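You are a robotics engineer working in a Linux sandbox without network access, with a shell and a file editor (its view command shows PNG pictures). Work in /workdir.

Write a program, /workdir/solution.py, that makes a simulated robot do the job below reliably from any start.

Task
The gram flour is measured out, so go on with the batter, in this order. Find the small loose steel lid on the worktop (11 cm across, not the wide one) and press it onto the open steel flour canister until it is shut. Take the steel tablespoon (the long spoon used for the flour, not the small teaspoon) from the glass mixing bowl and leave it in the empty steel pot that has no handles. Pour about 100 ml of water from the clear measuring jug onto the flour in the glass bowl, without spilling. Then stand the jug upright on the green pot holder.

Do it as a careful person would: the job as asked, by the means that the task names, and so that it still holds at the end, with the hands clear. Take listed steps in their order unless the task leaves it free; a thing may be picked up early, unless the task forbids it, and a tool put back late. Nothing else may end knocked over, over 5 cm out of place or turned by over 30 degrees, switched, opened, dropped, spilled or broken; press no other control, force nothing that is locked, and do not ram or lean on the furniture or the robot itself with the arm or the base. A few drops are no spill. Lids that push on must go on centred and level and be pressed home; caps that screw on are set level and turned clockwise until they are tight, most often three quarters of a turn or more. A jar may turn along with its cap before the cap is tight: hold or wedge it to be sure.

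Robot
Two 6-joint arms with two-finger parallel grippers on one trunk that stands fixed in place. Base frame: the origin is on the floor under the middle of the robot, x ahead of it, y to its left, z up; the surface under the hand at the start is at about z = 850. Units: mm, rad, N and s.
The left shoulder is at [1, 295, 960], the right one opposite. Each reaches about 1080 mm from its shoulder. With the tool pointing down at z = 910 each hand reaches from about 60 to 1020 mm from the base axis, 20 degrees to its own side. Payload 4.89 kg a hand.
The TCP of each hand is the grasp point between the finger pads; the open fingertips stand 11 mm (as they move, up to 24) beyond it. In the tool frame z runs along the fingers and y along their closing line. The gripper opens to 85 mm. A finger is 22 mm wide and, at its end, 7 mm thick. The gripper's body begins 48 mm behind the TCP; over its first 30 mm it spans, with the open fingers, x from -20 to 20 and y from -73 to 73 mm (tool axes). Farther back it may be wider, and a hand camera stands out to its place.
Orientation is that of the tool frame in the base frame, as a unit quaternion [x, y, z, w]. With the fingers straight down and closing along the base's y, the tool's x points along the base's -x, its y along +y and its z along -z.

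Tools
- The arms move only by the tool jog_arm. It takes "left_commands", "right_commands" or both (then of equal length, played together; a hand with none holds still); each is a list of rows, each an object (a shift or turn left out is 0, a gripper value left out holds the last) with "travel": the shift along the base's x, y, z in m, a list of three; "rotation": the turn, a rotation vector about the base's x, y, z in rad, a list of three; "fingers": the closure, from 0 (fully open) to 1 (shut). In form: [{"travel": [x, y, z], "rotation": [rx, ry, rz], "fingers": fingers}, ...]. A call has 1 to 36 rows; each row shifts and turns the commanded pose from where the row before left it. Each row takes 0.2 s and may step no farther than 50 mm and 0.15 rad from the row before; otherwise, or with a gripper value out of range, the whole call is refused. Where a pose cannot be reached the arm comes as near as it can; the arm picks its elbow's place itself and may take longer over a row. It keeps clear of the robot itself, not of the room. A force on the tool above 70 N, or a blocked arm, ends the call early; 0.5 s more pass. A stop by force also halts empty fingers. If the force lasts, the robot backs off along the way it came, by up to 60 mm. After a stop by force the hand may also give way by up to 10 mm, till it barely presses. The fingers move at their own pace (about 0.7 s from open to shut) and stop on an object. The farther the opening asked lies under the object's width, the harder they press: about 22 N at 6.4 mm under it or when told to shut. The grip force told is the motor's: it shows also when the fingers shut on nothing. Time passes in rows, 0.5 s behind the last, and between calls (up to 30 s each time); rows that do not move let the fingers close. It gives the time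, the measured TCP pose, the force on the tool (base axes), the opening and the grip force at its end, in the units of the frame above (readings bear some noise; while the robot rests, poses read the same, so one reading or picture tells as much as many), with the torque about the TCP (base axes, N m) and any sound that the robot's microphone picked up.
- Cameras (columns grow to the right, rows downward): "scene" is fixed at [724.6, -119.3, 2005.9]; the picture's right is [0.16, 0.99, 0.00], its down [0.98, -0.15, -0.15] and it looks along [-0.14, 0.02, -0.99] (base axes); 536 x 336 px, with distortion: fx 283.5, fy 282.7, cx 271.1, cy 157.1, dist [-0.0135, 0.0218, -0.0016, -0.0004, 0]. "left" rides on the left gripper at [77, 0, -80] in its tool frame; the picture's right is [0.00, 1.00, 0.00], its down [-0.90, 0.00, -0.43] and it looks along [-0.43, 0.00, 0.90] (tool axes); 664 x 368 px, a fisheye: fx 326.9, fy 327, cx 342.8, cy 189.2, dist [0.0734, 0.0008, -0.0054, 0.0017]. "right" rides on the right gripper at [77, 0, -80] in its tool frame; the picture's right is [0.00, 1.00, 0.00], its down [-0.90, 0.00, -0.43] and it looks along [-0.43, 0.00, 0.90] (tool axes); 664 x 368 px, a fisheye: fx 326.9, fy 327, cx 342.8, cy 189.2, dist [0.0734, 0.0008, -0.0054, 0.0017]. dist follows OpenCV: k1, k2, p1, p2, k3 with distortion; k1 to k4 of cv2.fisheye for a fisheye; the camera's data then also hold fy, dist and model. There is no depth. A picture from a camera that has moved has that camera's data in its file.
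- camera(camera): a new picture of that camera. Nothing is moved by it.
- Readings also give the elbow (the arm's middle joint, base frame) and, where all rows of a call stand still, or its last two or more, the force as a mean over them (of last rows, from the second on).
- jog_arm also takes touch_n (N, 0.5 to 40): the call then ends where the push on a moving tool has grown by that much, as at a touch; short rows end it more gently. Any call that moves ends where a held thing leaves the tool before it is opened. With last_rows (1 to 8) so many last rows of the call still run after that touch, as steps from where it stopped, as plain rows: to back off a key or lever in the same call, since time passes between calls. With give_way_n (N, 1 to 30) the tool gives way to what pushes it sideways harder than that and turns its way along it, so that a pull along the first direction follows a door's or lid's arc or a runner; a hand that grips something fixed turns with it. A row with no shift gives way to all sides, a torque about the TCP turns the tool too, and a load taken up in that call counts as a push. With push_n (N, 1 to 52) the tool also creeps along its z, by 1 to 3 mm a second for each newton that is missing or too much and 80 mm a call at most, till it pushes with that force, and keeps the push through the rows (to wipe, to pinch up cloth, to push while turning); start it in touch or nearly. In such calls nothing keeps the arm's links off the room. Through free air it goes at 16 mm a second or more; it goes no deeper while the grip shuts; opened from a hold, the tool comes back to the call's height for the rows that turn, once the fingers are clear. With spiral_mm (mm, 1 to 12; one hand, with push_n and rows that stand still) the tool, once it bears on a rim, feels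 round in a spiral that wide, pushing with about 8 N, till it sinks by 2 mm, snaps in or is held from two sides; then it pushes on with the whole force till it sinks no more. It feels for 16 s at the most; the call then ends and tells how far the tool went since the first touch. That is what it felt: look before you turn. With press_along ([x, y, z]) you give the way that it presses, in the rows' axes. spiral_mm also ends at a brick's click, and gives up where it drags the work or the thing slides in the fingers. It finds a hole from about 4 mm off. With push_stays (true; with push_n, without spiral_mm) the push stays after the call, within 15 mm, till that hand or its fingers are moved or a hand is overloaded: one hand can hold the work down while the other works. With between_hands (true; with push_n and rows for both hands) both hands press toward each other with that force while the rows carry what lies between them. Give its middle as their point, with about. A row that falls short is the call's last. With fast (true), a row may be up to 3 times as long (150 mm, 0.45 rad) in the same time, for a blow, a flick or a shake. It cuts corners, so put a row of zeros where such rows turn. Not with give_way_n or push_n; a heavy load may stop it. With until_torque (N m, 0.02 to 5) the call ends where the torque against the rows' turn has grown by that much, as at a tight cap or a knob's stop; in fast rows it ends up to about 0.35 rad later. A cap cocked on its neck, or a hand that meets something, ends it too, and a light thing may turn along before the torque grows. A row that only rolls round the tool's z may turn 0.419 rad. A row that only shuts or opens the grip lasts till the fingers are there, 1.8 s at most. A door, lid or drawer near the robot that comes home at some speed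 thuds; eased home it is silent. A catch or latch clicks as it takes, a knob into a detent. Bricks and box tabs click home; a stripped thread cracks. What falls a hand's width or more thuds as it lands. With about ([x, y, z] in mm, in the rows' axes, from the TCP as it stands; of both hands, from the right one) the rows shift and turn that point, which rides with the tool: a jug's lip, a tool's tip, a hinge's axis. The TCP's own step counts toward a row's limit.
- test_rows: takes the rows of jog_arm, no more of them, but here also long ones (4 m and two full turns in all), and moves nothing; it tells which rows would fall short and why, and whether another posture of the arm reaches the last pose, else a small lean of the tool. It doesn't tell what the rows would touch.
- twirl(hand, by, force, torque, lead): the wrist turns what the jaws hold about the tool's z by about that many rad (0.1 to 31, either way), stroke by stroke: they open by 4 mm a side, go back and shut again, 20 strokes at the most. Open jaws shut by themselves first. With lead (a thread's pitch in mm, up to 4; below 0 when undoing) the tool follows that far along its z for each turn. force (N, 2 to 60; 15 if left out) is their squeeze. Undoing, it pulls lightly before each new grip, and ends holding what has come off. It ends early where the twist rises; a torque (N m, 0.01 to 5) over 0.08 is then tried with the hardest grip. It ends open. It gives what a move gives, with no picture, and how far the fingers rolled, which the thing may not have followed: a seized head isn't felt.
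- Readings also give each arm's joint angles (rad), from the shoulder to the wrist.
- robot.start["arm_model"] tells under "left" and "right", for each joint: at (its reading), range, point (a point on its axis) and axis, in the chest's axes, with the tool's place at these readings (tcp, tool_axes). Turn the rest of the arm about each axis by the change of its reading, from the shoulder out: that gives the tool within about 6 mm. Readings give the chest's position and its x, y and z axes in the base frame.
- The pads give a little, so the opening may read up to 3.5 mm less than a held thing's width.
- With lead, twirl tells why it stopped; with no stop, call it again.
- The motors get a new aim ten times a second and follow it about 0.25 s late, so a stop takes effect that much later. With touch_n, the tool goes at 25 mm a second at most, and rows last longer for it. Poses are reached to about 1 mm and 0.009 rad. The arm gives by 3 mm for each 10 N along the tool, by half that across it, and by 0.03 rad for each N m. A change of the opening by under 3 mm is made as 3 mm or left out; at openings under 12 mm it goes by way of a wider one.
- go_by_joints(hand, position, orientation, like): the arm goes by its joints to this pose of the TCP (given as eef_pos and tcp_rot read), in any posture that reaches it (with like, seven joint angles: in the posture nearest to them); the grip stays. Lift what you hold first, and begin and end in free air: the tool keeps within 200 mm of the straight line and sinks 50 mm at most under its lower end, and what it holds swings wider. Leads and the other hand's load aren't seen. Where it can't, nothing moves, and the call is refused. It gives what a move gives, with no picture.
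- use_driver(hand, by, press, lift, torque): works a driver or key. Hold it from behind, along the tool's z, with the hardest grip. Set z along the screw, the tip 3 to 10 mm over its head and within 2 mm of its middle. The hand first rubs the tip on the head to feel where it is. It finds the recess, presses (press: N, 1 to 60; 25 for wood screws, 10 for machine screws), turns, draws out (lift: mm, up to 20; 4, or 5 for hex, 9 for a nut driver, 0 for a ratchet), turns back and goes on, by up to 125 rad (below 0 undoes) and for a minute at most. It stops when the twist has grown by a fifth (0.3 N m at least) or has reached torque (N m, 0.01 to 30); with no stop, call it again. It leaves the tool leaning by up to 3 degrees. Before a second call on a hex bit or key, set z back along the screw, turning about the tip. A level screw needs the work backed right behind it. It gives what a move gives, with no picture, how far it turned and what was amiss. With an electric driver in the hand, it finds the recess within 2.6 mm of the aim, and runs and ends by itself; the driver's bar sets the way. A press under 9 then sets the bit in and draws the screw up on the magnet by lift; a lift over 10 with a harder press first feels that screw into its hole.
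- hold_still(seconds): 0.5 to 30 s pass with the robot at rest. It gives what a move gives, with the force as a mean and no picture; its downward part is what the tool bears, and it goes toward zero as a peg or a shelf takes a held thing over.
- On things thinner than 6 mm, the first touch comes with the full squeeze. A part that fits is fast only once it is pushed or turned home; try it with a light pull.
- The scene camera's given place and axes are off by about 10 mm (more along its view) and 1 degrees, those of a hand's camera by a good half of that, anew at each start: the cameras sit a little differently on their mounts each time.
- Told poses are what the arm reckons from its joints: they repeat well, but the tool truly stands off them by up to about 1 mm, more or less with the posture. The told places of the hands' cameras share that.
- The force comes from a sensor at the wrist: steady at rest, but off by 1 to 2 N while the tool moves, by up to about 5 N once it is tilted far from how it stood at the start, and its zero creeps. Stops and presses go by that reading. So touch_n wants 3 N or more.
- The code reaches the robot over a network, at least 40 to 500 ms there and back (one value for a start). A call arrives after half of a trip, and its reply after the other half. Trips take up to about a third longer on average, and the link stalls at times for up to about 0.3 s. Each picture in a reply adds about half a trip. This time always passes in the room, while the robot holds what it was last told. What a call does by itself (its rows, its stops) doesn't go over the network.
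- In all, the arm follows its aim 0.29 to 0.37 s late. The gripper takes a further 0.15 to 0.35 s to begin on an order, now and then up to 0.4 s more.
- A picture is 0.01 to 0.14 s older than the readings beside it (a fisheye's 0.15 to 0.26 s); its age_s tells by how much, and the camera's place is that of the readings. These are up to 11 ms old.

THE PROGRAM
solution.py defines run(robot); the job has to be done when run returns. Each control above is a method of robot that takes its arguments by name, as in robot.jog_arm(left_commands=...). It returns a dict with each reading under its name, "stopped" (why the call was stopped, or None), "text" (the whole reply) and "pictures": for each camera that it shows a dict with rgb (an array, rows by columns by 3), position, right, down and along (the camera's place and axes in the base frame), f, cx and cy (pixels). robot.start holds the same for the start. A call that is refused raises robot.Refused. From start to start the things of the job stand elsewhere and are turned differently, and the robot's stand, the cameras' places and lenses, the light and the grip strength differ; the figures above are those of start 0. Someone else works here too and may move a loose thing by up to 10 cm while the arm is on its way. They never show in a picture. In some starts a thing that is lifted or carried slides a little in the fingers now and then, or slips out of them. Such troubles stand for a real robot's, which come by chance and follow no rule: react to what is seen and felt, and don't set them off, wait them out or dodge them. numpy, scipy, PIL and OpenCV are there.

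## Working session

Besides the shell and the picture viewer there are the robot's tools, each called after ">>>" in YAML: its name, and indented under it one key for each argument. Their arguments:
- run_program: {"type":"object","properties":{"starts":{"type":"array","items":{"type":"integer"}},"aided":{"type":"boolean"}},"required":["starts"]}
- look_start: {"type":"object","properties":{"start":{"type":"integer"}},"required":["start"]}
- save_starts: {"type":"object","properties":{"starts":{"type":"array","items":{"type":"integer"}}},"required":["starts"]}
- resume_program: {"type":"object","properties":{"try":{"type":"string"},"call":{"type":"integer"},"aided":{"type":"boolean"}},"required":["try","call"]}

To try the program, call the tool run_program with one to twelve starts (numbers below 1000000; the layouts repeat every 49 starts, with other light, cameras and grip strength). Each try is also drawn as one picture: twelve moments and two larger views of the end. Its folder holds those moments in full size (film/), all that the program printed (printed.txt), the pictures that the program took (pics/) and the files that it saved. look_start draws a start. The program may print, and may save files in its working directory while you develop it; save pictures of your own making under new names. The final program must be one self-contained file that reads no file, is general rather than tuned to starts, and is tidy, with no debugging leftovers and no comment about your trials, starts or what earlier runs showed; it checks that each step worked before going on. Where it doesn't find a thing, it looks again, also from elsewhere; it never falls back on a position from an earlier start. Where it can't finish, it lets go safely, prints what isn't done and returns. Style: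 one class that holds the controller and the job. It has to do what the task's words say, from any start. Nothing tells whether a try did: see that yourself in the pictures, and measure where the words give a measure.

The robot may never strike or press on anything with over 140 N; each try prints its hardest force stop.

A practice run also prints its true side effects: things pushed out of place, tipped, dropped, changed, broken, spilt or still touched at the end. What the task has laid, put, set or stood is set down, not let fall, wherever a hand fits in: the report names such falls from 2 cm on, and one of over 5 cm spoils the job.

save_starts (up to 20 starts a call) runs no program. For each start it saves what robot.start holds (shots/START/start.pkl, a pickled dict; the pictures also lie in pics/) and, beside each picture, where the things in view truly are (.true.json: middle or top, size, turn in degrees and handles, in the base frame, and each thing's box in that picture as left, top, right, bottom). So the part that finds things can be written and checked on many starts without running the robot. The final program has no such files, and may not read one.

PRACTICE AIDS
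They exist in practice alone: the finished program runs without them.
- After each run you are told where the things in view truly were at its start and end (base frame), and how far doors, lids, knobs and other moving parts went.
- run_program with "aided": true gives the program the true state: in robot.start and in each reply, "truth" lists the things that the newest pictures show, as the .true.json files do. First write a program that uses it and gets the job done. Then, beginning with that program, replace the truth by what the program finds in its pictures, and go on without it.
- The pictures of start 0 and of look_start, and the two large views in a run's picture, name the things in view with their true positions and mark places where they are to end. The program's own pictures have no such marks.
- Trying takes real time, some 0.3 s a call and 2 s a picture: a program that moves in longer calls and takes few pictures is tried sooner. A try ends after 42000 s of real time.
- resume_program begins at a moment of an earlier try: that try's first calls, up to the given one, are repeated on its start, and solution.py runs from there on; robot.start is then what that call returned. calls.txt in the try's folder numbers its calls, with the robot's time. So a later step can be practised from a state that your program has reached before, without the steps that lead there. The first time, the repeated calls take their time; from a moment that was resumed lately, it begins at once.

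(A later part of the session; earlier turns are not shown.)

```bash
cd /workdir; sed -n 11,42p runs/032_start27/lid.txt | cut -c1-118; echo; tail -32 runs/032_start36/lid.txt | head -16 | cut -c1-118; grep -vE "spot #|test|MOVED" runs/032_start36/notes.txt | tail -12 | cut -c1-150; echo;  grep -vE "spot #|test|MOVED" runs/032_start34/notes.txt | tail -9 | cut -c1-150
```

```text
  116 carry_lid z1075 t0.0 L [-39.5  -0.1 -66.1] R [ 55.5  -0.8 -66.3] F [-12.7   1.8  -0.3] [13.6 -2.5  1.1] w 86.0 8
  118 carry_lid z994 t0.0 L [-45.6   0.6  16.2] R [48.3  0.1  0.6] F [-12.2   2.4   1.8] [13.3 -2.3 -1.6] w 86.0 86.0 
  120 true_up_l z987 t8.0 L [-45.4  -0.3  22. ] R [48.8 -0.3  8.9] F [-13.9   3.6   2.5] [14.7 -3.8 -2.1] w 86.0 86.0 
  122 carry_lid z987 t8.0 L [-45.4   0.   12.1] R [48.6 -0.2 -1.3] F [-13.2   2.4   2.4] [13.7 -2.  -1.1] w 86.0 86.0 
  125 carry_lid z978 t8.0 L [-54.2   0.1  21.2] R [40.  -0.2  9. ] F [-13.6   2.7   1.9] [16.5 -2.5 -1.8] w 86.0 86.0 
  132 close_can z978 t8.0 L [-53.5   0.9   6.1] R [41.7  0.1  6.6] F [-13.    2.3  -0.3] [15.3 -2.4  1.6] w 86.0 86.0 
  136 carry_lid z969 t0.0 L [-39.7   1.1  14.5] R [55.2  0.7 15.4] F [-14.6   2.2   0.1] [14.6 -2.6  0.2] w 86.0 86.0 
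  140 carry_lid z969 t0.0 L [-48.4   1.1  33.1] R [46.7  0.4 34.2] F [-13.9   0.9  -0.5] [15.3 -1.3  0.2] w 86.0 86.0 
  142 carry_lid z989 t0.0 L [-48.4   0.7 100.7] R [ 46.4  -0.  100.8] F [-14.1   2.   -0.2] [14.9 -1.8  0. ] w 86.0 86
  146 carry_lid z1075 t0.0 L [-41.6   1.7 -65.4] R [ 53.4   1.1 -64.8] F [-13.6   2.2   0.3] [14.9 -2.4  0.3] w 86.0 8
  148 carry_lid z996 t0.0 L [-46.1   1.4  14.8] R [47.8  0.7 -0.2] F [-13.8   0.8   2.2] [14.6 -1.2 -1.3] w 86.0 86.0 
  150 true_up_l z989 t8.0 L [-45.4   0.3  21.2] R [48.8 -0.3  9. ] F [-15.1   2.    2.4] [15.7 -1.6 -2.1] w 86.0 86.0 
  152 carry_lid z989 t8.0 L [-45.   -0.3  11.5] R [49.  -0.8 -1.1] F [-15.8   2.2   2.9] [16.8 -1.8 -1.7] w 86.0 86.0 
  155 carry_lid z978 t8.0 L [-53.5   0.3  21.2] R [40.5 -0.2  9.4] F [-13.2   1.8   1.6] [16.2 -2.2 -0.8] w 86.0 86.0 
  163 close_can z978 t8.0 L [-53.    1.2   5.2] R [41.6  0.3 10.3] F [-14.4   0.3  -0.7] [15.6 -0.3  1.6] w 86.0 86.0 
  166 carry_lid z971 t0.0 L [-39.5   1.1  12.6] R [55.1  0.3 17.3] F [-15.1   1.5  -0.5] [14.6 -1.7  1.5] w 86.0 86.0 
  170 carry_lid z971 t0.0 L [-47.9   1.3  32.3] R [46.9  0.5 37.2] F [-13.9   0.7  -1.6] [14.7 -1.2  1.3] w 86.0 86.0 
  173 carry_lid z991 t0.0 L [-48.2   1.3  96.8] R [ 46.7   0.7 101.3] F [-14.9   0.3  -1.1] [16.  -0.9  1. ] w 86.0 86
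  176 carry_lid z1075 t0.0 L [-48.2   1.3  12.8] R [46.7  0.7 17.3] F [-14.8   0.3  -1. ] [15.8 -0.9  1.1] w 86.0 86.0
  181 carry_lid z1075 t0.0 L [-175.1  146.1  -62.8] R [-80.2 145.8 -58.6] F [-12.7   1.3  -1. ] [14.  -2.3  1. ] w 86.
  186 carry_lid z1000 t0.0 L [ -48.2    0.4 -134.9] R [  46.7   -0.1 -132.6] F [-12.8   1.3   1.6] [13.8 -1.7  0.8] w 
  235 take_lid  z850 t0.0 L [-48.   -0.   15.2] R [50.2 -0.1 15. ] F [-0.1 -0.2  0.8] [ 0.6 -0.2  0.6] w 85.3 85.3 g 0
  236 squeeze_l z850 t0.0 L [-46.8   0.4  15.2] R [49.8  0.  15. ] F [-2.6  1.1  0.3] [ 3.2 -1.7  0.8] w 85.7 85.7 g 0
  238 squeeze_l z850 t0.0 L [-46.7   0.2  15.1] R [49.6 -0.2 15. ] F [-4.7  1.5  0.9] [ 6.1 -1.7  0.8] w 85.7 85.7 g 0
  240 carry_lid z850 t0.0 L [-46.8   0.3  22.4] R [49.4 -0.4 22.8] F [-2.9  0.7 -0.2] [ 4.8 -0.7  0. ] w 85.7 85.7 g 0
  241 squeeze_l z858 t0.0 L [-46.3   0.5  14.6] R [49.6 -0.  14.5] F [-7.3  1.7 -0.5] [ 8.2 -1.6 -0.2] w 86.0 86.0 g 0
  243 squeeze_l z858 t0.0 L [-45.9   0.2  14. ] R [49.8 -0.5 15.3] F [-11.2   1.9  -0.6] [11.9 -1.3  0.4] w 86.0 86.0 
  244 squeeze_l z858 t0.0 L [-45.4   0.3  14. ] R [49.8 -0.3 15.3] F [-14.3   1.9  -0.4] [15.6 -1.9  0.4] w 86.0 86.0 
  246 true_up_l z858 t0.0 L [-48.   -0.   15.1] R [47.4 -0.4 15.2] F [-13.6   2.7  -0.6] [14.7 -2.9  0.5] w 86.4 86.4 
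  250 carry_lid z858 t0.0 L [-47.9   0.3 152.9] R [ 47.    0.1 151.9] F [-13.8   2.4   0.1] [15.  -2.5  0.3] w 86.4 86
  255 carry_lid z995 t0.0 L [  90.7 -130.7   95.2] R [ 185.6 -130.9   95. ] F [-15.5   1.9  -0.4] [15.8 -2.   0.4] w 8
  258 carry_lid z1075 t0.0 L [-37.7  -0.3 -64.2] R [ 57.3  -1.2 -64.6] F [-14.3   1.5  -0.1] [15.2 -1.5  1.7] w 86.4 8

  420 carry_lid z978 t8.0 L [-53.8   0.3  21.7] R [38.9  0.3  7.7] F [-14.9   2.7   2.2] [15.  -2.8 -3.5] w 86.5 86.5 
  427 close_can z978 t8.0 L [-53.8   0.4   6.4] R [39.8  0.1  5.9] F [-12.4   2.8  -0.1] [12.6 -2.7 -1. ] w 86.5 86.5 
  430 carry_lid z969 t0.0 L [-39.3   1.2  15.2] R [54.4  1.1 14.9] F [-13.3   3.3   0.4] [10.2 -3.1 -1.7] w 86.5 86.5 
  433 carry_lid z969 t0.0 L [-48.    0.7  35. ] R [45.6  0.7 34.6] F [-13.4   3.4  -1. ] [12.4 -3.2 -1. ] w 86.5 86.5 
  436 carry_lid z989 t0.0 L [-48.4   0.8 100.5] R [ 45.4   0.7 100.3] F [-12.4   2.7  -0.9] [11.3 -2.3 -1.1] w 86.5 86
  439 carry_lid z1075 t0.0 L [-43.6  -0.2 -64.6] R [ 50.1  -0.3 -64.9] F [-13.7   3.   -0.1] [12.4 -3.6 -0.7] w 86.5 8
  441 carry_lid z996 t0.0 L [-44.9   1.   15. ] R [47.5  0.4  0.7] F [-13.    2.    1.3] [11.4 -2.1 -2.9] w 86.5 86.5 
  442 true_up_l z989 t8.0 L [-45.6   0.   21.8] R [47.   0.3  7.5] F [-11.7   4.3   1.3] [10.1 -4.  -2.8] w 86.5 86.5 
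  444 carry_lid z989 t8.0 L [-45.9   0.3  12.1] R [47.   0.  -2.2] F [-12.4   4.    0.8] [10.5 -3.3 -2.3] w 86.5 86.5 
  448 carry_lid z978 t8.0 L [-54.2   0.2  21.7] R [38.4 -0.3  7.6] F [-12.3   3.5   1.5] [11.4 -3.1 -2.9] w 86.5 86.5 
  455 close_can z978 t8.0 L [-54.3   0.1   5.9] R [39.5  0.3  8.9] F [-9.6  2.4 -0.7] [10.3 -2.1  0.4] w 86.5 86.5 g 0
  458 carry_lid z971 t0.0 L [-39.6   0.2  13.7] R [54.2  0.2 16.3] F [-11.6   2.6  -1.2] [ 9.9 -2.3 -0.8] w 86.5 86.5 
  461 carry_lid z971 t0.0 L [-48.4   0.3  32.8] R [45.3  0.4 35.9] F [-10.1   2.6  -1. ] [ 8.8 -2.1 -0.8] w 86.5 86.5 
  464 carry_lid z991 t0.0 L [-48.4   0.3  97.2] R [45.6  0.  99.7] F [-9.9  2.1 -1.6] [ 8.9 -2.1 -1.1] w 86.5 86.5 g 0
  466 carry_lid z1075 t0.0 L [-43.8  -0.8 -66.6] R [ 49.9  -1.  -63.5] F [-9.5  2.6  0.2] [ 9.1 -2.1 -0.9] w 86.5 86.5
  469 carry_lid z995 t0.0 L [-45.2   1.1  13.7] R [48.2  0.4  1.7] F [-11.3   2.5   1.5] [ 9.5 -1.9 -2.5] w 86.5 86.5 
  372 > take_lid #60  = True T[534, 364, 868] y-92 t1  
  372 side -69
  379   fit_lid #62  = ([ 427.3  214.6 1075.8] [-0.3 -0.1  0. ]) T[428, 215, 1085] y-92 t0  
  408   fit_lid #64  = ([ 429.9  214.6 1075.1] [-1.1 -0.6  0. ]) T[430, 215, 1084] y-92 t1  
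  436   fit_lid #66  = ([ 430.9  214.7 1074.8] [-0.5 -0.4  0. ]) T[431, 215, 1084] y-92 t0  
  464   fit_lid #68  = ([ 428.8  216.6 1075.1] [-1.5 -1.1  0. ]) T[429, 216, 1084] y-92 t2  
  492   fit_lid #70  = ([ 427.1  216.5 1074.8] [-0.1 -0.5  0. ]) T[428, 217, 1083] y-92 t1  
  520   fit_lid #72  = None T[426, 224, 1088] y-92 t9  
  520   fit_lid #74  = None T[426, 224, 1088] y-92 t9  
  520 TEXT put_lid_back/release_lid ['heard: thud']
  545 > survey #79 (230) = None   
  563 > survey #84 (480) = None   

  102   fit_lid #24  = ([ 406.   107.5 1075. ] [-0.2 -0.3  0. ]) T[406, 106, 1084] y-89 t1  
  130   fit_lid #26  = ([ 407.2  103.8 1073.6] [0.7 0.3 0. ]) T[407, 103, 1083] y-89 t1  
  159   fit_lid #28  = ([ 406.5  105.7 1074.2] [-1.3 -0.7  0. ]) T[406, 104, 1083] y-90 t2  
  188   fit_lid #30  = ([ 405.   103.7 1073.9] [0.8 0.4 0. ]) T[405, 104, 1083] y-90 t2  
  216   fit_lid #32  = ([ 406.3  106.2 1074.4] [1.1 0.5 0. ]) T[406, 106, 1083] y-90 t1  
  245   fit_lid #34  = None T[404, 103, 1085] y-89 t4  
  245   fit_lid #36  = None T[404, 103, 1085] y-89 t4  
  271 > survey #41 (230) = None   
  290 > survey #46 (480) = None   
```

```bash
cd /workdir/dev; wc -l main.py
```

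```text
1183 main.py
```

```bash
cd /workdir/dev; sed -n 1,480p main.py
```

```text
"""Shuts the flour canister, moves the tablespoon into the pot, pours 100 ml of
water onto the flour and stands the jug on the pot holder.

Lengths are in mm and angles in degrees; places are in the robot's base frame.
A pose is a pair of a position and a rotation matrix.
"""
from contextlib import suppress

import cv2
import numpy as np
from scipy.ndimage import gaussian_filter1d
from scipy.optimize import least_squares
from scipy.spatial.transform import Rotation

X, Y, Z = np.eye(3)
HANDS = ("left", "right")
SHOULDER = {"left": np.array([60.0, 420.0, 960.0]), "right": np.array([60.0, -420.0, 960.0])}
CAMERA = np.array([77.0, 0.0, -80.0])  # in the tool frame
GAZE = 18.5  # from the tool's axis to a line of sight that is clear of the fingers
TOP = 850.0  # the worktop

HEIGHT = {"lid": 15.0, "canister": 125.0, "pot": 88.0, "bowl": 80.6, "jug": 145.5, "pot holder": 12.0}
RIMS = {"lid": (36.3, 53.6), "canister": (50.9,), "pot": (66.8, 77.8), "bowl": (91.0,), "jug": (59.2,)}  # radii
# How each thing looks from above, ring by ring: feature, height, inner and outer radius, weight.
LOOKS = {
    "lid": [("edge", 15, 54, 56, 1), ("edge", 17, 34, 36, 0.3), ("bright", 16, 0, 52, 1),
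            ("bright", 16, 61, 72, -1), ("yellow", 16, 0, 52, -1)],
    "canister": [("edge", 125, 51, 53, 1), ("yellow", 125, 0, 48, 1), ("yellow", 125, 57, 66, -0.5),
                 ("bright", 125, 0, 48, -0.3), ("green", 125, 0, 48, -1), ("red", 125, 0, 48, -1)],
    "pot": [("edge", 88, 77, 79, 1), ("edge", 88, 68, 70, 0.5), ("bright", 88, 71, 77, 1),
            ("bright", 88, 84, 92, -0.5), ("yellow", 88, 0, 75, -1), ("green", 88, 0, 75, -1)],
    "bowl": [("edge", 81, 88, 92, 1), ("yellow", 35, 25, 55, 1), ("bright", 35, 0, 55, 1),
             ("bright", 35, 70, 85, -0.5)],
    "jug": [("edge", 145, 58, 61, 1), ("edge", 45, 47, 52, 1), ("pale", 45, 0, 42, 1),
            ("bright", 45, 0, 42, -0.5), ("bright", 45, 58, 80, -1), ("pale", 45, 75, 95, -1)],
    "pot holder": [("green", 12, 0, 90, 1), ("green", 12, 115, 140, -1)],
}
# The least likeness, and the least share of its rims on edges, for a thing to count as seen.
LEAST = {"lid": (1.1, 0.55), "canister": (0.6, 0.6), "pot": (0.85, 0.4), "bowl": (1.3, 0.55),
         "jug": (0.1, 0.5), "pot holder": (0.55, 0.0)}

LID_GRIP = (48.0, 15.5)  # a TCP's distance from the held lid's axis, and its height over the lid's lower edge
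LID_LEAN = 16.0  # of each hand, away from the other
LID_TILT = 8.0  # at which the lid is hooked over the rim
JUG_LIP = np.array([73.5, 0.0, 145.0])  # in the jug's frame: x toward the spout, z up from its foot
POUR_WAY = -100.0  # the spout's bearing at which the right arm reaches through the whole pour
POUR_ML = 100.0
SLACK = 1.5  # a pinch on the jug that has thinned by this much is no longer safe


# Geometry

def unit(v):
    return np.asarray(v, float) / np.linalg.norm(v)


def heading(degrees):
    return np.array([np.cos(np.radians(degrees)), np.sin(np.radians(degrees)), 0.0])


def bearing(v):
    return np.degrees(np.arctan2(v[1], v[0]))


def wrapped(degrees):
    return (degrees + 180) % 360 - 180


def at_height(p, z):
    return np.array([p[0], p[1], z], float)


def apart(p, q):
    """The distance between two places as seen from above."""
    return np.hypot(p[0] - q[0], p[1] - q[1])


def turned(axis, degrees):
    return Rotation.from_rotvec(np.radians(degrees) * np.asarray(axis, float)).as_matrix()


def rotvec(R):
    return Rotation.from_matrix(R).as_rotvec()


def frame(z, x):
    z = unit(z)
    x = unit(x - z * (z @ x))
    return np.column_stack([x, np.cross(z, x), z])


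def leaning(side, degrees):
    """The tool pointing down with its camera on that side, its wrist leaning that way by so much."""
    return turned(np.cross(Z, heading(side)), degrees) @ frame(-Z, heading(side))


def backed(pose, distance):
    return pose[0] - distance * pose[1][:, 2], pose[1]


def raised(pose, distance):
    return pose[0] + distance * Z, pose[1]


def posture(hand, p, R):
    """For a tool pose: the arm's stretch (817 mm at most), its last joint's angle (rad) and its wrist link."""
    side = 1.0 if hand == "left" else -1.0
    wrist = p - 241.8 * R[:, 2] - SHOULDER[hand]
    swing = bearing(wrist) + side * np.degrees(np.arcsin(133.6 / max(np.hypot(*wrist[:2]), 140.0)))
    across = heading(swing + 90.0)
    link = unit(np.cross(R[:, 2], across))
    stretch = np.linalg.norm(wrist - 99.8 * link + side * 133.6 * across)
    return stretch, np.arctan2(link @ R[:, 1], -link @ R[:, 0]), link


def leeway(hand, poses):
    """How far, in about mm, the arm stays from the limits of its reach and roll along these poses."""
    stretch, roll = np.array([posture(hand, *pose)[:2] for pose in poses]).T
    widest = max(np.abs(roll).max(), np.abs(np.diff(roll)).max(initial=0))
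    return min(805 - stretch.max(), 100 * (3.0 - widest))


def homeward(hand, p):
    return bearing(SHOULDER[hand] - p)


def viewpoint(hand, target, distance, side, slant):
    """A tool pose within reach whose camera sees the target, as nearly as may be from the side and slant asked."""
    options = [(more, share) for more in range(0, 45, 3) for share in (1, 0.75, 0.5, 0.25, 0)]
    for more, share in sorted(options, key=lambda option: option[0] + 30 * (1 - option[1])):
        way, angle = homeward(hand, target) + share * side, min(slant + more, 55)
        R = leaning(way, angle - GAZE)
        p = target + distance * turned(np.cross(Z, heading(way)), angle) @ Z - R @ CAMERA
        if leeway(hand, [(p, R)]) > 8:
            return p, R
    return None


def shares(count, ease=False, rest=0):
    """The parts of a way that are done after each row, with rows of rest at the end."""
    count = max(1, int(np.ceil(count * (1.6 if ease else 1))))
    u = np.arange(1, count + 1) / count
    return np.r_[(1 - np.cos(np.pi * u)) / 2 if ease else u, np.ones(rest)]


def rows_between(a, b, step, turn):
    """How many rows of so many mm and rad lie between two poses."""
    return max(np.linalg.norm(b[0] - a[0]) / step, np.linalg.norm(rotvec(b[1] @ a[1].T)) / turn)


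def straight(start, goal, parts):
    """The poses at these parts of the straight way from one pose to another."""
    shift, turn = goal[0] - start[0], rotvec(goal[1] @ start[1].T)
    return [(start[0] + u * shift, Rotation.from_rotvec(u * turn).as_matrix() @ start[1]) for u in parts]


def sweep(hand, start, goal, count):
    """Poses on a straight way that turn the tool the way round that its last joint allows."""
    (p0, R0), (p1, R1) = start, goal
    roll0, roll1 = posture(hand, p0, R0)[1], posture(hand, p1, R1)[1]
    path = []
    for u in shares(count):
        p, z, roll = p0 + u * (p1 - p0), unit(R0[:, 2] + u * (R1[:, 2] - R0[:, 2])), roll0 + u * (roll1 - roll0)
        link = posture(hand, p, frame(z, X))[2]
        path.append((p, frame(z, -np.cos(roll) * link - np.sin(roll) * np.cross(z, link))))
    return path


# Pictures

def make_view(picture):
    """A picture with its camera's axes and the colour and edge maps that the finders use."""
    rgb = cv2.GaussianBlur(picture["rgb"].astype(np.float32), (0, 0), 0.6)
    red, green, blue = np.moveaxis(rgb, 2, 0)
    white = float(np.clip(np.percentile(rgb.mean(2), 98), 130, 255))
    grey, value = rgb.mean(2) / white, rgb.max(2) + 30
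    dv, du = np.gradient(grey)

    def edges(least):
        gain = 1 / (du * du + dv * dv + least ** 2)
        return cv2.GaussianBlur(np.dstack([(du * du - dv * dv) * gain, 2 * du * dv * gain]), (0, 0), 1.2)

    midtone = np.clip(1 - np.abs(np.log(np.maximum(grey, 0.01) / 0.4)) / 0.8, 0, 1)
    greenness = np.clip((green - np.maximum(red, blue)) / value / 0.15, 0, 1)
    return dict(picture, axes=np.column_stack([picture[k] for k in ("right", "down", "along")]),
                grey=grey, blue=picture["rgb"][..., 2].astype(np.float32) / white,
                edges=edges(0.008), sharp_edges=edges(0.1 * (grey + 0.15)),
                bright=np.clip((grey - 0.2) / 0.35, 0, 1) * (1 - greenness),
                pale=midtone * np.clip(1.5 - 8 * np.ptp(rgb, axis=2) / value, 0, 1),
                yellow=np.clip((np.minimum(red, green) - blue) / value / 0.2, 0, 1),
                green=greenness,
                red=np.clip((red - np.maximum(green, blue)) / value / 0.25, 0, 1))


def remounted(view, mount):
    """The view with its camera shifted and turned in its own axes."""
    axes = view["axes"]
    return dict(view, position=view["position"] + axes @ mount[:3], axes=axes @ turned(mount[3:6], 1))


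def project(view, points):
    x, y, z = np.moveaxis((points - view["position"]) @ view["axes"], -1, 0)
    k = view["dist"]
    if view["model"] == "fisheye":
        r = np.hypot(x, y) + 1e-9
        angle = np.arctan2(r, z)
        scale = angle * np.polyval([*k[::-1], 1], angle ** 2) / r
        u, v = x * scale, y * scale
    else:
        x, y = x / z, y / z
        r2 = x * x + y * y
        scale = np.polyval([k[4], k[1], k[0], 1], r2)
        u = x * scale + 2 * k[2] * x * y + k[3] * (r2 + 2 * x * x)
        v = y * scale + 2 * k[3] * x * y + k[2] * (r2 + 2 * y * y)
    return np.stack([view["f"] * u + view["cx"], view["fy"] * v + view["cy"]], -1)


def pick(image, pixels):
    """The image's values at a table of pixels."""
    return np.concatenate([cv2.remap(image, pixels[first:first + 30000].astype(np.float32), None, cv2.INTER_LINEAR,
                                     borderMode=cv2.BORDER_REPLICATE) for first in range(0, len(pixels), 30000)])


def inside(view, pixels):
    height, width = view["grey"].shape
    return ((pixels > 1) & (pixels < [width - 2, height - 2])).all(-1)


def ring(centre, radius, height=0.0, side=0.0, half=178.0):
    """Points on a level circle over a centre, or on its arc to both sides of a bearing."""
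    angles = np.radians(np.linspace(side - half, side + half, round(half / 2) + 1))
    return centre + np.column_stack([radius * np.cos(angles), radius * np.sin(angles), np.full_like(angles, height)])


def likeness(view, name, centre, half, cell):
    """A map of how much the worktop round a centre looks like the thing, and the places of the map's cells."""
    pad = int(max(term[3] for term in LOOKS[name]) / cell) + 3
    steps = np.arange(-int(half / cell) - pad, int(half / cell) + pad + 1) * cell
    gx, gy = np.meshgrid(centre[0] + steps, centre[1] + steps, indexing="ij")
    kx, ky = np.meshgrid(*[np.arange(-pad, pad + 1) * cell] * 2, indexing="ij")
    radius = np.hypot(kx, ky) + 1e-9
    score = 0
    for feature, height, inner, outer, weight in LOOKS[name]:
        pixels = project(view, np.dstack([gx, gy, np.full_like(gx, centre[2] + height)]))
        seen = inside(view, pixels).astype(np.float32)
        band = np.clip(np.minimum(radius - inner, outer - radius) / cell + 1, 0, 1)
        band /= band.sum()
        if feature == "edge":
            dx, dy = np.gradient(cv2.GaussianBlur(pick(view["grey"], pixels), (0, 0), 0.7))
            gain = seen / (dx * dx + dy * dy + 0.012 ** 2)
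            term = (cv2.filter2D((dx * dx - dy * dy) * gain, -1, band * (kx * kx - ky * ky) / radius ** 2)
                    + cv2.filter2D(2 * dx * dy * gain, -1, band * 2 * kx * ky / radius ** 2))
        else:
            term = cv2.filter2D(pick(view[feature], pixels) * seen, -1, band)
        score = score + weight * term / np.maximum(cv2.filter2D(seen, -1, band), 0.7)
    core = np.s_[pad:-pad, pad:-pad]
    return score[core], np.dstack([gx, gy, np.full_like(gx, centre[2])])[core]


def candidates(views, name, centre, half, cell, count):
    """The likeliest places of a thing, each with its likeness."""
    maps = [likeness(view, name, centre, half, cell) for view in views]
    score, places = np.mean([score for score, _ in maps], axis=0), maps[0][1]
    found = []
    for _ in range(count):
        best = np.unravel_index(score.argmax(), score.shape)
        found.append((score[best], places[best]))
        score[np.linalg.norm(places - places[best], axis=2) < 50] = -9
    return found


def alignment(view, curves, edges="edges"):
    """How well the picture's edges run along each of these curves, from -1 to 1."""
    pixels = project(view, curves)
    tangent = np.gradient(pixels, axis=-2)
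    angle = 2 * np.arctan2(tangent[..., 1], tangent[..., 0])
    grain = pick(view[edges], pixels)
    return -((grain[..., 0] * np.cos(angle) + grain[..., 1] * np.sin(angle)) * inside(view, pixels)).mean(-1)


def trace(view, curve, reach, line):
    """The strongest edges (or thin bright lines) near a curve: their pixels, normals and clearness."""
    pixels = project(view, curve)
    tangent = np.gradient(pixels, axis=0)
    tangent /= np.linalg.norm(tangent, axis=1, keepdims=True) + 1e-9
    normal = tangent[:, ::-1] * [1, -1]
    offsets = np.arange(-reach - 4, reach + 4.01, 0.25)
    strip = pixels[:, None] + offsets[:, None] * normal[:, None]
    image = view["blue" if line else "grey"]
    profile = np.mean([pick(image, strip + s * tangent[:, None]) for s in (-1.5, 0, 1.5)], axis=0)
    if line:
        profile = gaussian_filter1d(profile, 2, axis=1)
        middle, before, after = profile[:, 16:-16], profile[:, 6:-26], profile[:, 26:-6]
        energy = np.maximum(middle - np.maximum(before, after) / 2 - (before + after) / 4, 0) / 3
    else:
        energy = gaussian_filter1d(np.abs(np.gradient(profile, 0.25, axis=1)), 4.5, axis=1)[:, 16:-16]
    offsets = offsets[16:-16]
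    best = (energy * (1 - 0.3 * (offsets / reach) ** 2)).argmax(1)
    strength = energy[np.arange(len(best)), best]
    clear = strength ** 2 / (strength ** 2 + 0.012 ** 2) * inside(view, pixels) * (np.abs(offsets[best]) < reach)
    return pixels + offsets[best, None] * normal, normal, clear


def fit_edges(model, guess, spread, reaches=(6, 4, 2.5, 2.5), line=False):
    """Fits model(values) -> [(view, curve), ...] to the pictures.

    Gives the values and the share of the curves that lies on edges."""
    guess, spread = np.asarray(guess, float), np.asarray(spread, float)

    def gaps(x):
        return ((np.concatenate([project(view, curve) for view, curve in model(x)]) - found) * normal).sum(1)

    def misfit(x):
        gap = gaps(x) * clear / (reach / 4)
        return np.r_[np.sign(gap) * np.sqrt(np.log1p(gap * gap)) * reach / 4, (x - guess) / spread]

    values = guess
    for reach in reaches:
        found, normal, clear = map(np.concatenate, zip(*[trace(*part, reach, line) for part in model(values)]))
        values = least_squares(misfit, values, x_scale=spread, max_nfev=12).x
    return values, np.mean(clear * (np.abs(gaps(values)) < 1.2))


# Finding things

def fit_rims(name, views, guess):
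    """The foot of a round thing that stands near the guess, and how well its rims fit."""
    def rims(x):
        return [(view, ring(at_height(x, guess[2]), radius * x[2], HEIGHT[name]))
                for view in views for radius in RIMS[name]]

    values, quality = fit_edges(rims, (*guess[:2], 1), (5, 5, 0.02), line=name == "canister")
    return at_height(values, guess[2]), quality * (abs(values[2] - 1) < 0.11)


def spot(name, views, guess, half=140):
    """Where the thing stands within so far of the guess, or None."""
    for score, place in candidates(views, name, guess, half, 1.25, 3):
        place, quality = fit_rims(name, views, place) if name in RIMS else (place, 1.0)
        if score >= LEAST[name][0] and quality >= LEAST[name][1]:
            return place
    return None


def fit_mount(views, guess):
    """How a hand's camera truly sits, from views of the canister's rim; None if they don't agree."""
    radius, height = RIMS["canister"][0], HEIGHT["canister"]
    sightings = []
    for view in views:
        start = candidates([view], "canister", guess, 40, 1.25, 1)[0][1]
        foot, _ = fit_edges(lambda x: [(view, ring(x, radius, height))], start, (5, 5, 8), (8, 5, 3, 2.5), True)
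        sightings.append((foot + height * Z - view["position"]) @ view["axes"])

    def misfit(x):
        cameras = [remounted(view, x) for view in views]
        rims = [camera["position"] + camera["axes"] @ seen for camera, seen in zip(cameras, sightings)]
        return np.r_[(np.array(rims) - at_height(x[6:], TOP + height)).ravel(), x[:3] / 6, x[3:6] / 0.6]

    rough = least_squares(misfit, np.r_[np.zeros(6), guess[:2]], loss="soft_l1")
    values, quality = fit_edges(
        lambda x: [(remounted(view, x), ring(at_height(x[6:], TOP), radius, height)) for view in views],
        rough.x, (2, 2, 2, 0.2, 0.2, 0.2, 2, 2), (3, 2.5), True)
    return values[:6] if quality > 0.65 else None


def fit_lid(views, centre, tilt=np.zeros(3)):
    """From both hands' views: the middle of the lid's lower edge and its tilt (a rotation vector), or None."""
    def outline(x):
        Q = turned(at_height(x[3:5], 0), 1)
        curves = []
        for view in views:
            side = bearing(view["position"] - centre)
            middle = x[:3] + x[5] * heading(side + 90)  # the two cameras may disagree a little sideways
            curves += [(view, middle + ring(np.zeros(3), radius, height, side, half) @ Q.T)
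                       for radius, height, half in ((36.7, 15.9, 128), (55.3, 15.3, 28), (56.0, 0.0, 24))]
        return curves

    shifts = np.mgrid[-4:4.1, -4:4.1, -7:7.1:0.7].reshape(3, -1).T
    guesses = []
    for lean in [np.zeros(3)] + [5 * heading(side) for side in range(0, 360, 60)]:
        guess = np.r_[centre, (tilt + lean)[:2], 0]
        score = sum(alignment(view, curve + shifts[:, None], "sharp_edges") for view, curve in outline(guess))
        guesses.append((score.max(), np.r_[centre + shifts[score.argmax()], guess[3:]]))
    values, quality = fit_edges(outline, max(guesses, key=lambda guess: guess[0])[1], (2, 2, 2, 2, 2, 1), (3, 2.5, 2.5))
    return (values[:3], at_height(values[3:5], 0)) if quality > 0.51 else None


def handle_outline(tip, way, pitch, half_width=9.2):
    """The end of the spoon's handle, which rises by pitch toward its tip. Takes arrays of poses too."""
    arc, run = np.radians(np.arange(-90, 91, 22.5)), np.linspace(12, 42, 10)
    back = np.r_[run[::-1], 9.2 - 9.2 * np.cos(arc), run]
    aside = half_width * np.r_[-np.ones(10), np.sin(arc), np.ones(10)]
    way, pitch = np.radians(way)[..., None], np.radians(pitch)[..., None]
    level = back * np.cos(pitch)
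    offsets = np.broadcast_arrays(-level * np.cos(way) - aside * np.sin(way),
                                  -level * np.sin(way) + aside * np.cos(way), -back * np.sin(pitch))
    return tip[..., None, :] + np.stack(offsets, -1)


def fit_handle(views, guess):
    """The tip, bearing and pitch of the spoon's handle near a guess of them, and how well they fit."""
    return fit_edges(lambda x: [(view, handle_outline(x[:3], x[3], x[4])) for view in views],
                     guess, (5, 5, 5, 5, 5), (7, 4, 2.5, 2.5))


def spot_handle(views, vessel, centre, sides=np.arange(0, 360, 1.5)):
    """The tip, bearing and pitch of a spoon's handle that sticks out over a vessel's rim, or None."""
    side, beyond, skew, slope = (grid.ravel() for grid in np.meshgrid(
        sides, np.arange(14, 60, 5.0), np.arange(-27, 28, 9.0), (0.5, 0.77)))
    radius = RIMS[vessel][-1] + beyond
    tips = centre + np.column_stack([radius * np.cos(np.radians(side)), radius * np.sin(np.radians(side)),
                                     HEIGHT[vessel] + slope * beyond])
    score = 0
    for view in views:
        edge, within, around = (handle_outline(tips, side + skew, 26.0, width) for width in (9.2, 4, 14))
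        contrast = pick(view["bright"], project(view, within)) - pick(view["bright"], project(view, around))
        score = score + alignment(view, edge) + 0.5 * contrast.mean(1)
    fits = [fit_handle(views, np.r_[tips[i], side[i] + skew[i], 26]) for i in np.argsort(-score)[:3]]
    handle, quality = max(fits, key=lambda fit: fit[1])
    return handle if quality > 0.45 else None


def on_jug(points, foot, way):
    """Points of the jug's own frame, for a jug that stands there with its spout that way."""
    return foot + points @ turned(Z, way).T


def jug_rim(half=178.0, spout=11.6):
    angles = np.linspace(-half, half, round(half / 2) + 1)
    return ring(np.zeros(3), RIMS["jug"][0] + spout * np.exp(-(angles / 17.5) ** 2), HEIGHT["jug"], 0, half)


def fit_jug(views, foot, way):
    """The jug's foot and the bearing of its spout near a guess of them, and how well they fit."""
    values, quality = fit_edges(lambda x: [(view, on_jug(jug_rim(), x[:3], x[3])) for view in views],
                                np.r_[foot, way], (4, 4, 3 if len(views) > 1 else 0.3, 5))
    return values[:3], values[3], quality


def spout_way(views, foot):
    """The rough bearing of the jug's spout, told by the spout and by the handle opposite."""
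    ways = np.arange(0, 360, 4.0)

    def all_round(points):
        return np.array([on_jug(points, foot, way) for way in ways])

    def handle(aside):
        return all_round(np.linspace([-86, aside, 135], [-62, aside, 135], 8))

    score = 0
    for view in views:
        score = score + alignment(view, all_round(jug_rim(32))) - alignment(view, all_round(jug_rim(16, 0)))
        for sign in (-1, 1):
            sheen = pick(view["grey"], project(view, handle(5 * sign))).mean(1).clip(0, 0.5)
            score = score + (alignment(view, handle(11.8 * sign)) + sheen) / 2
    return ways[score.argmax()]


def water_in_jug(views, foot):
    """The water in the standing jug in ml, from the height of its surface over its floor; None if unclear."""
    floor, depths = 3.1, []

    def bore(level):
        return 47.8 + 0.073 * level

    for view in views:
        side = bearing(view["position"] - foot)
        base, sure = fit_edges(lambda x: [(view, ring(at_height(x, foot[2]), bore(floor), floor, side, 72))],
                               foot[:2], (4, 4), (5, 2.5, 2.5))
        base, levels = at_height(base, foot[2]), np.arange(20, 110, 0.5)
        score = alignment(view, np.array([ring(base, bore(level), level, side, 120) for level in levels]))
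        (level,), clear = fit_edges(lambda x: [(view, ring(base, bore(x[0]), x[0], side, 120))],
                                    [levels[score.argmax()]], [3], (3, 2.5))
        if sure > 0.5 and clear > 0.4:
            depths.append(level)
    if len(depths) < 2 or np.ptp(depths) > 1.6:
        return None
    return np.pi * (bore(np.mean(depths)) ** 3 - bore(floor) ** 3) / (3 * 0.073) / 1000
```

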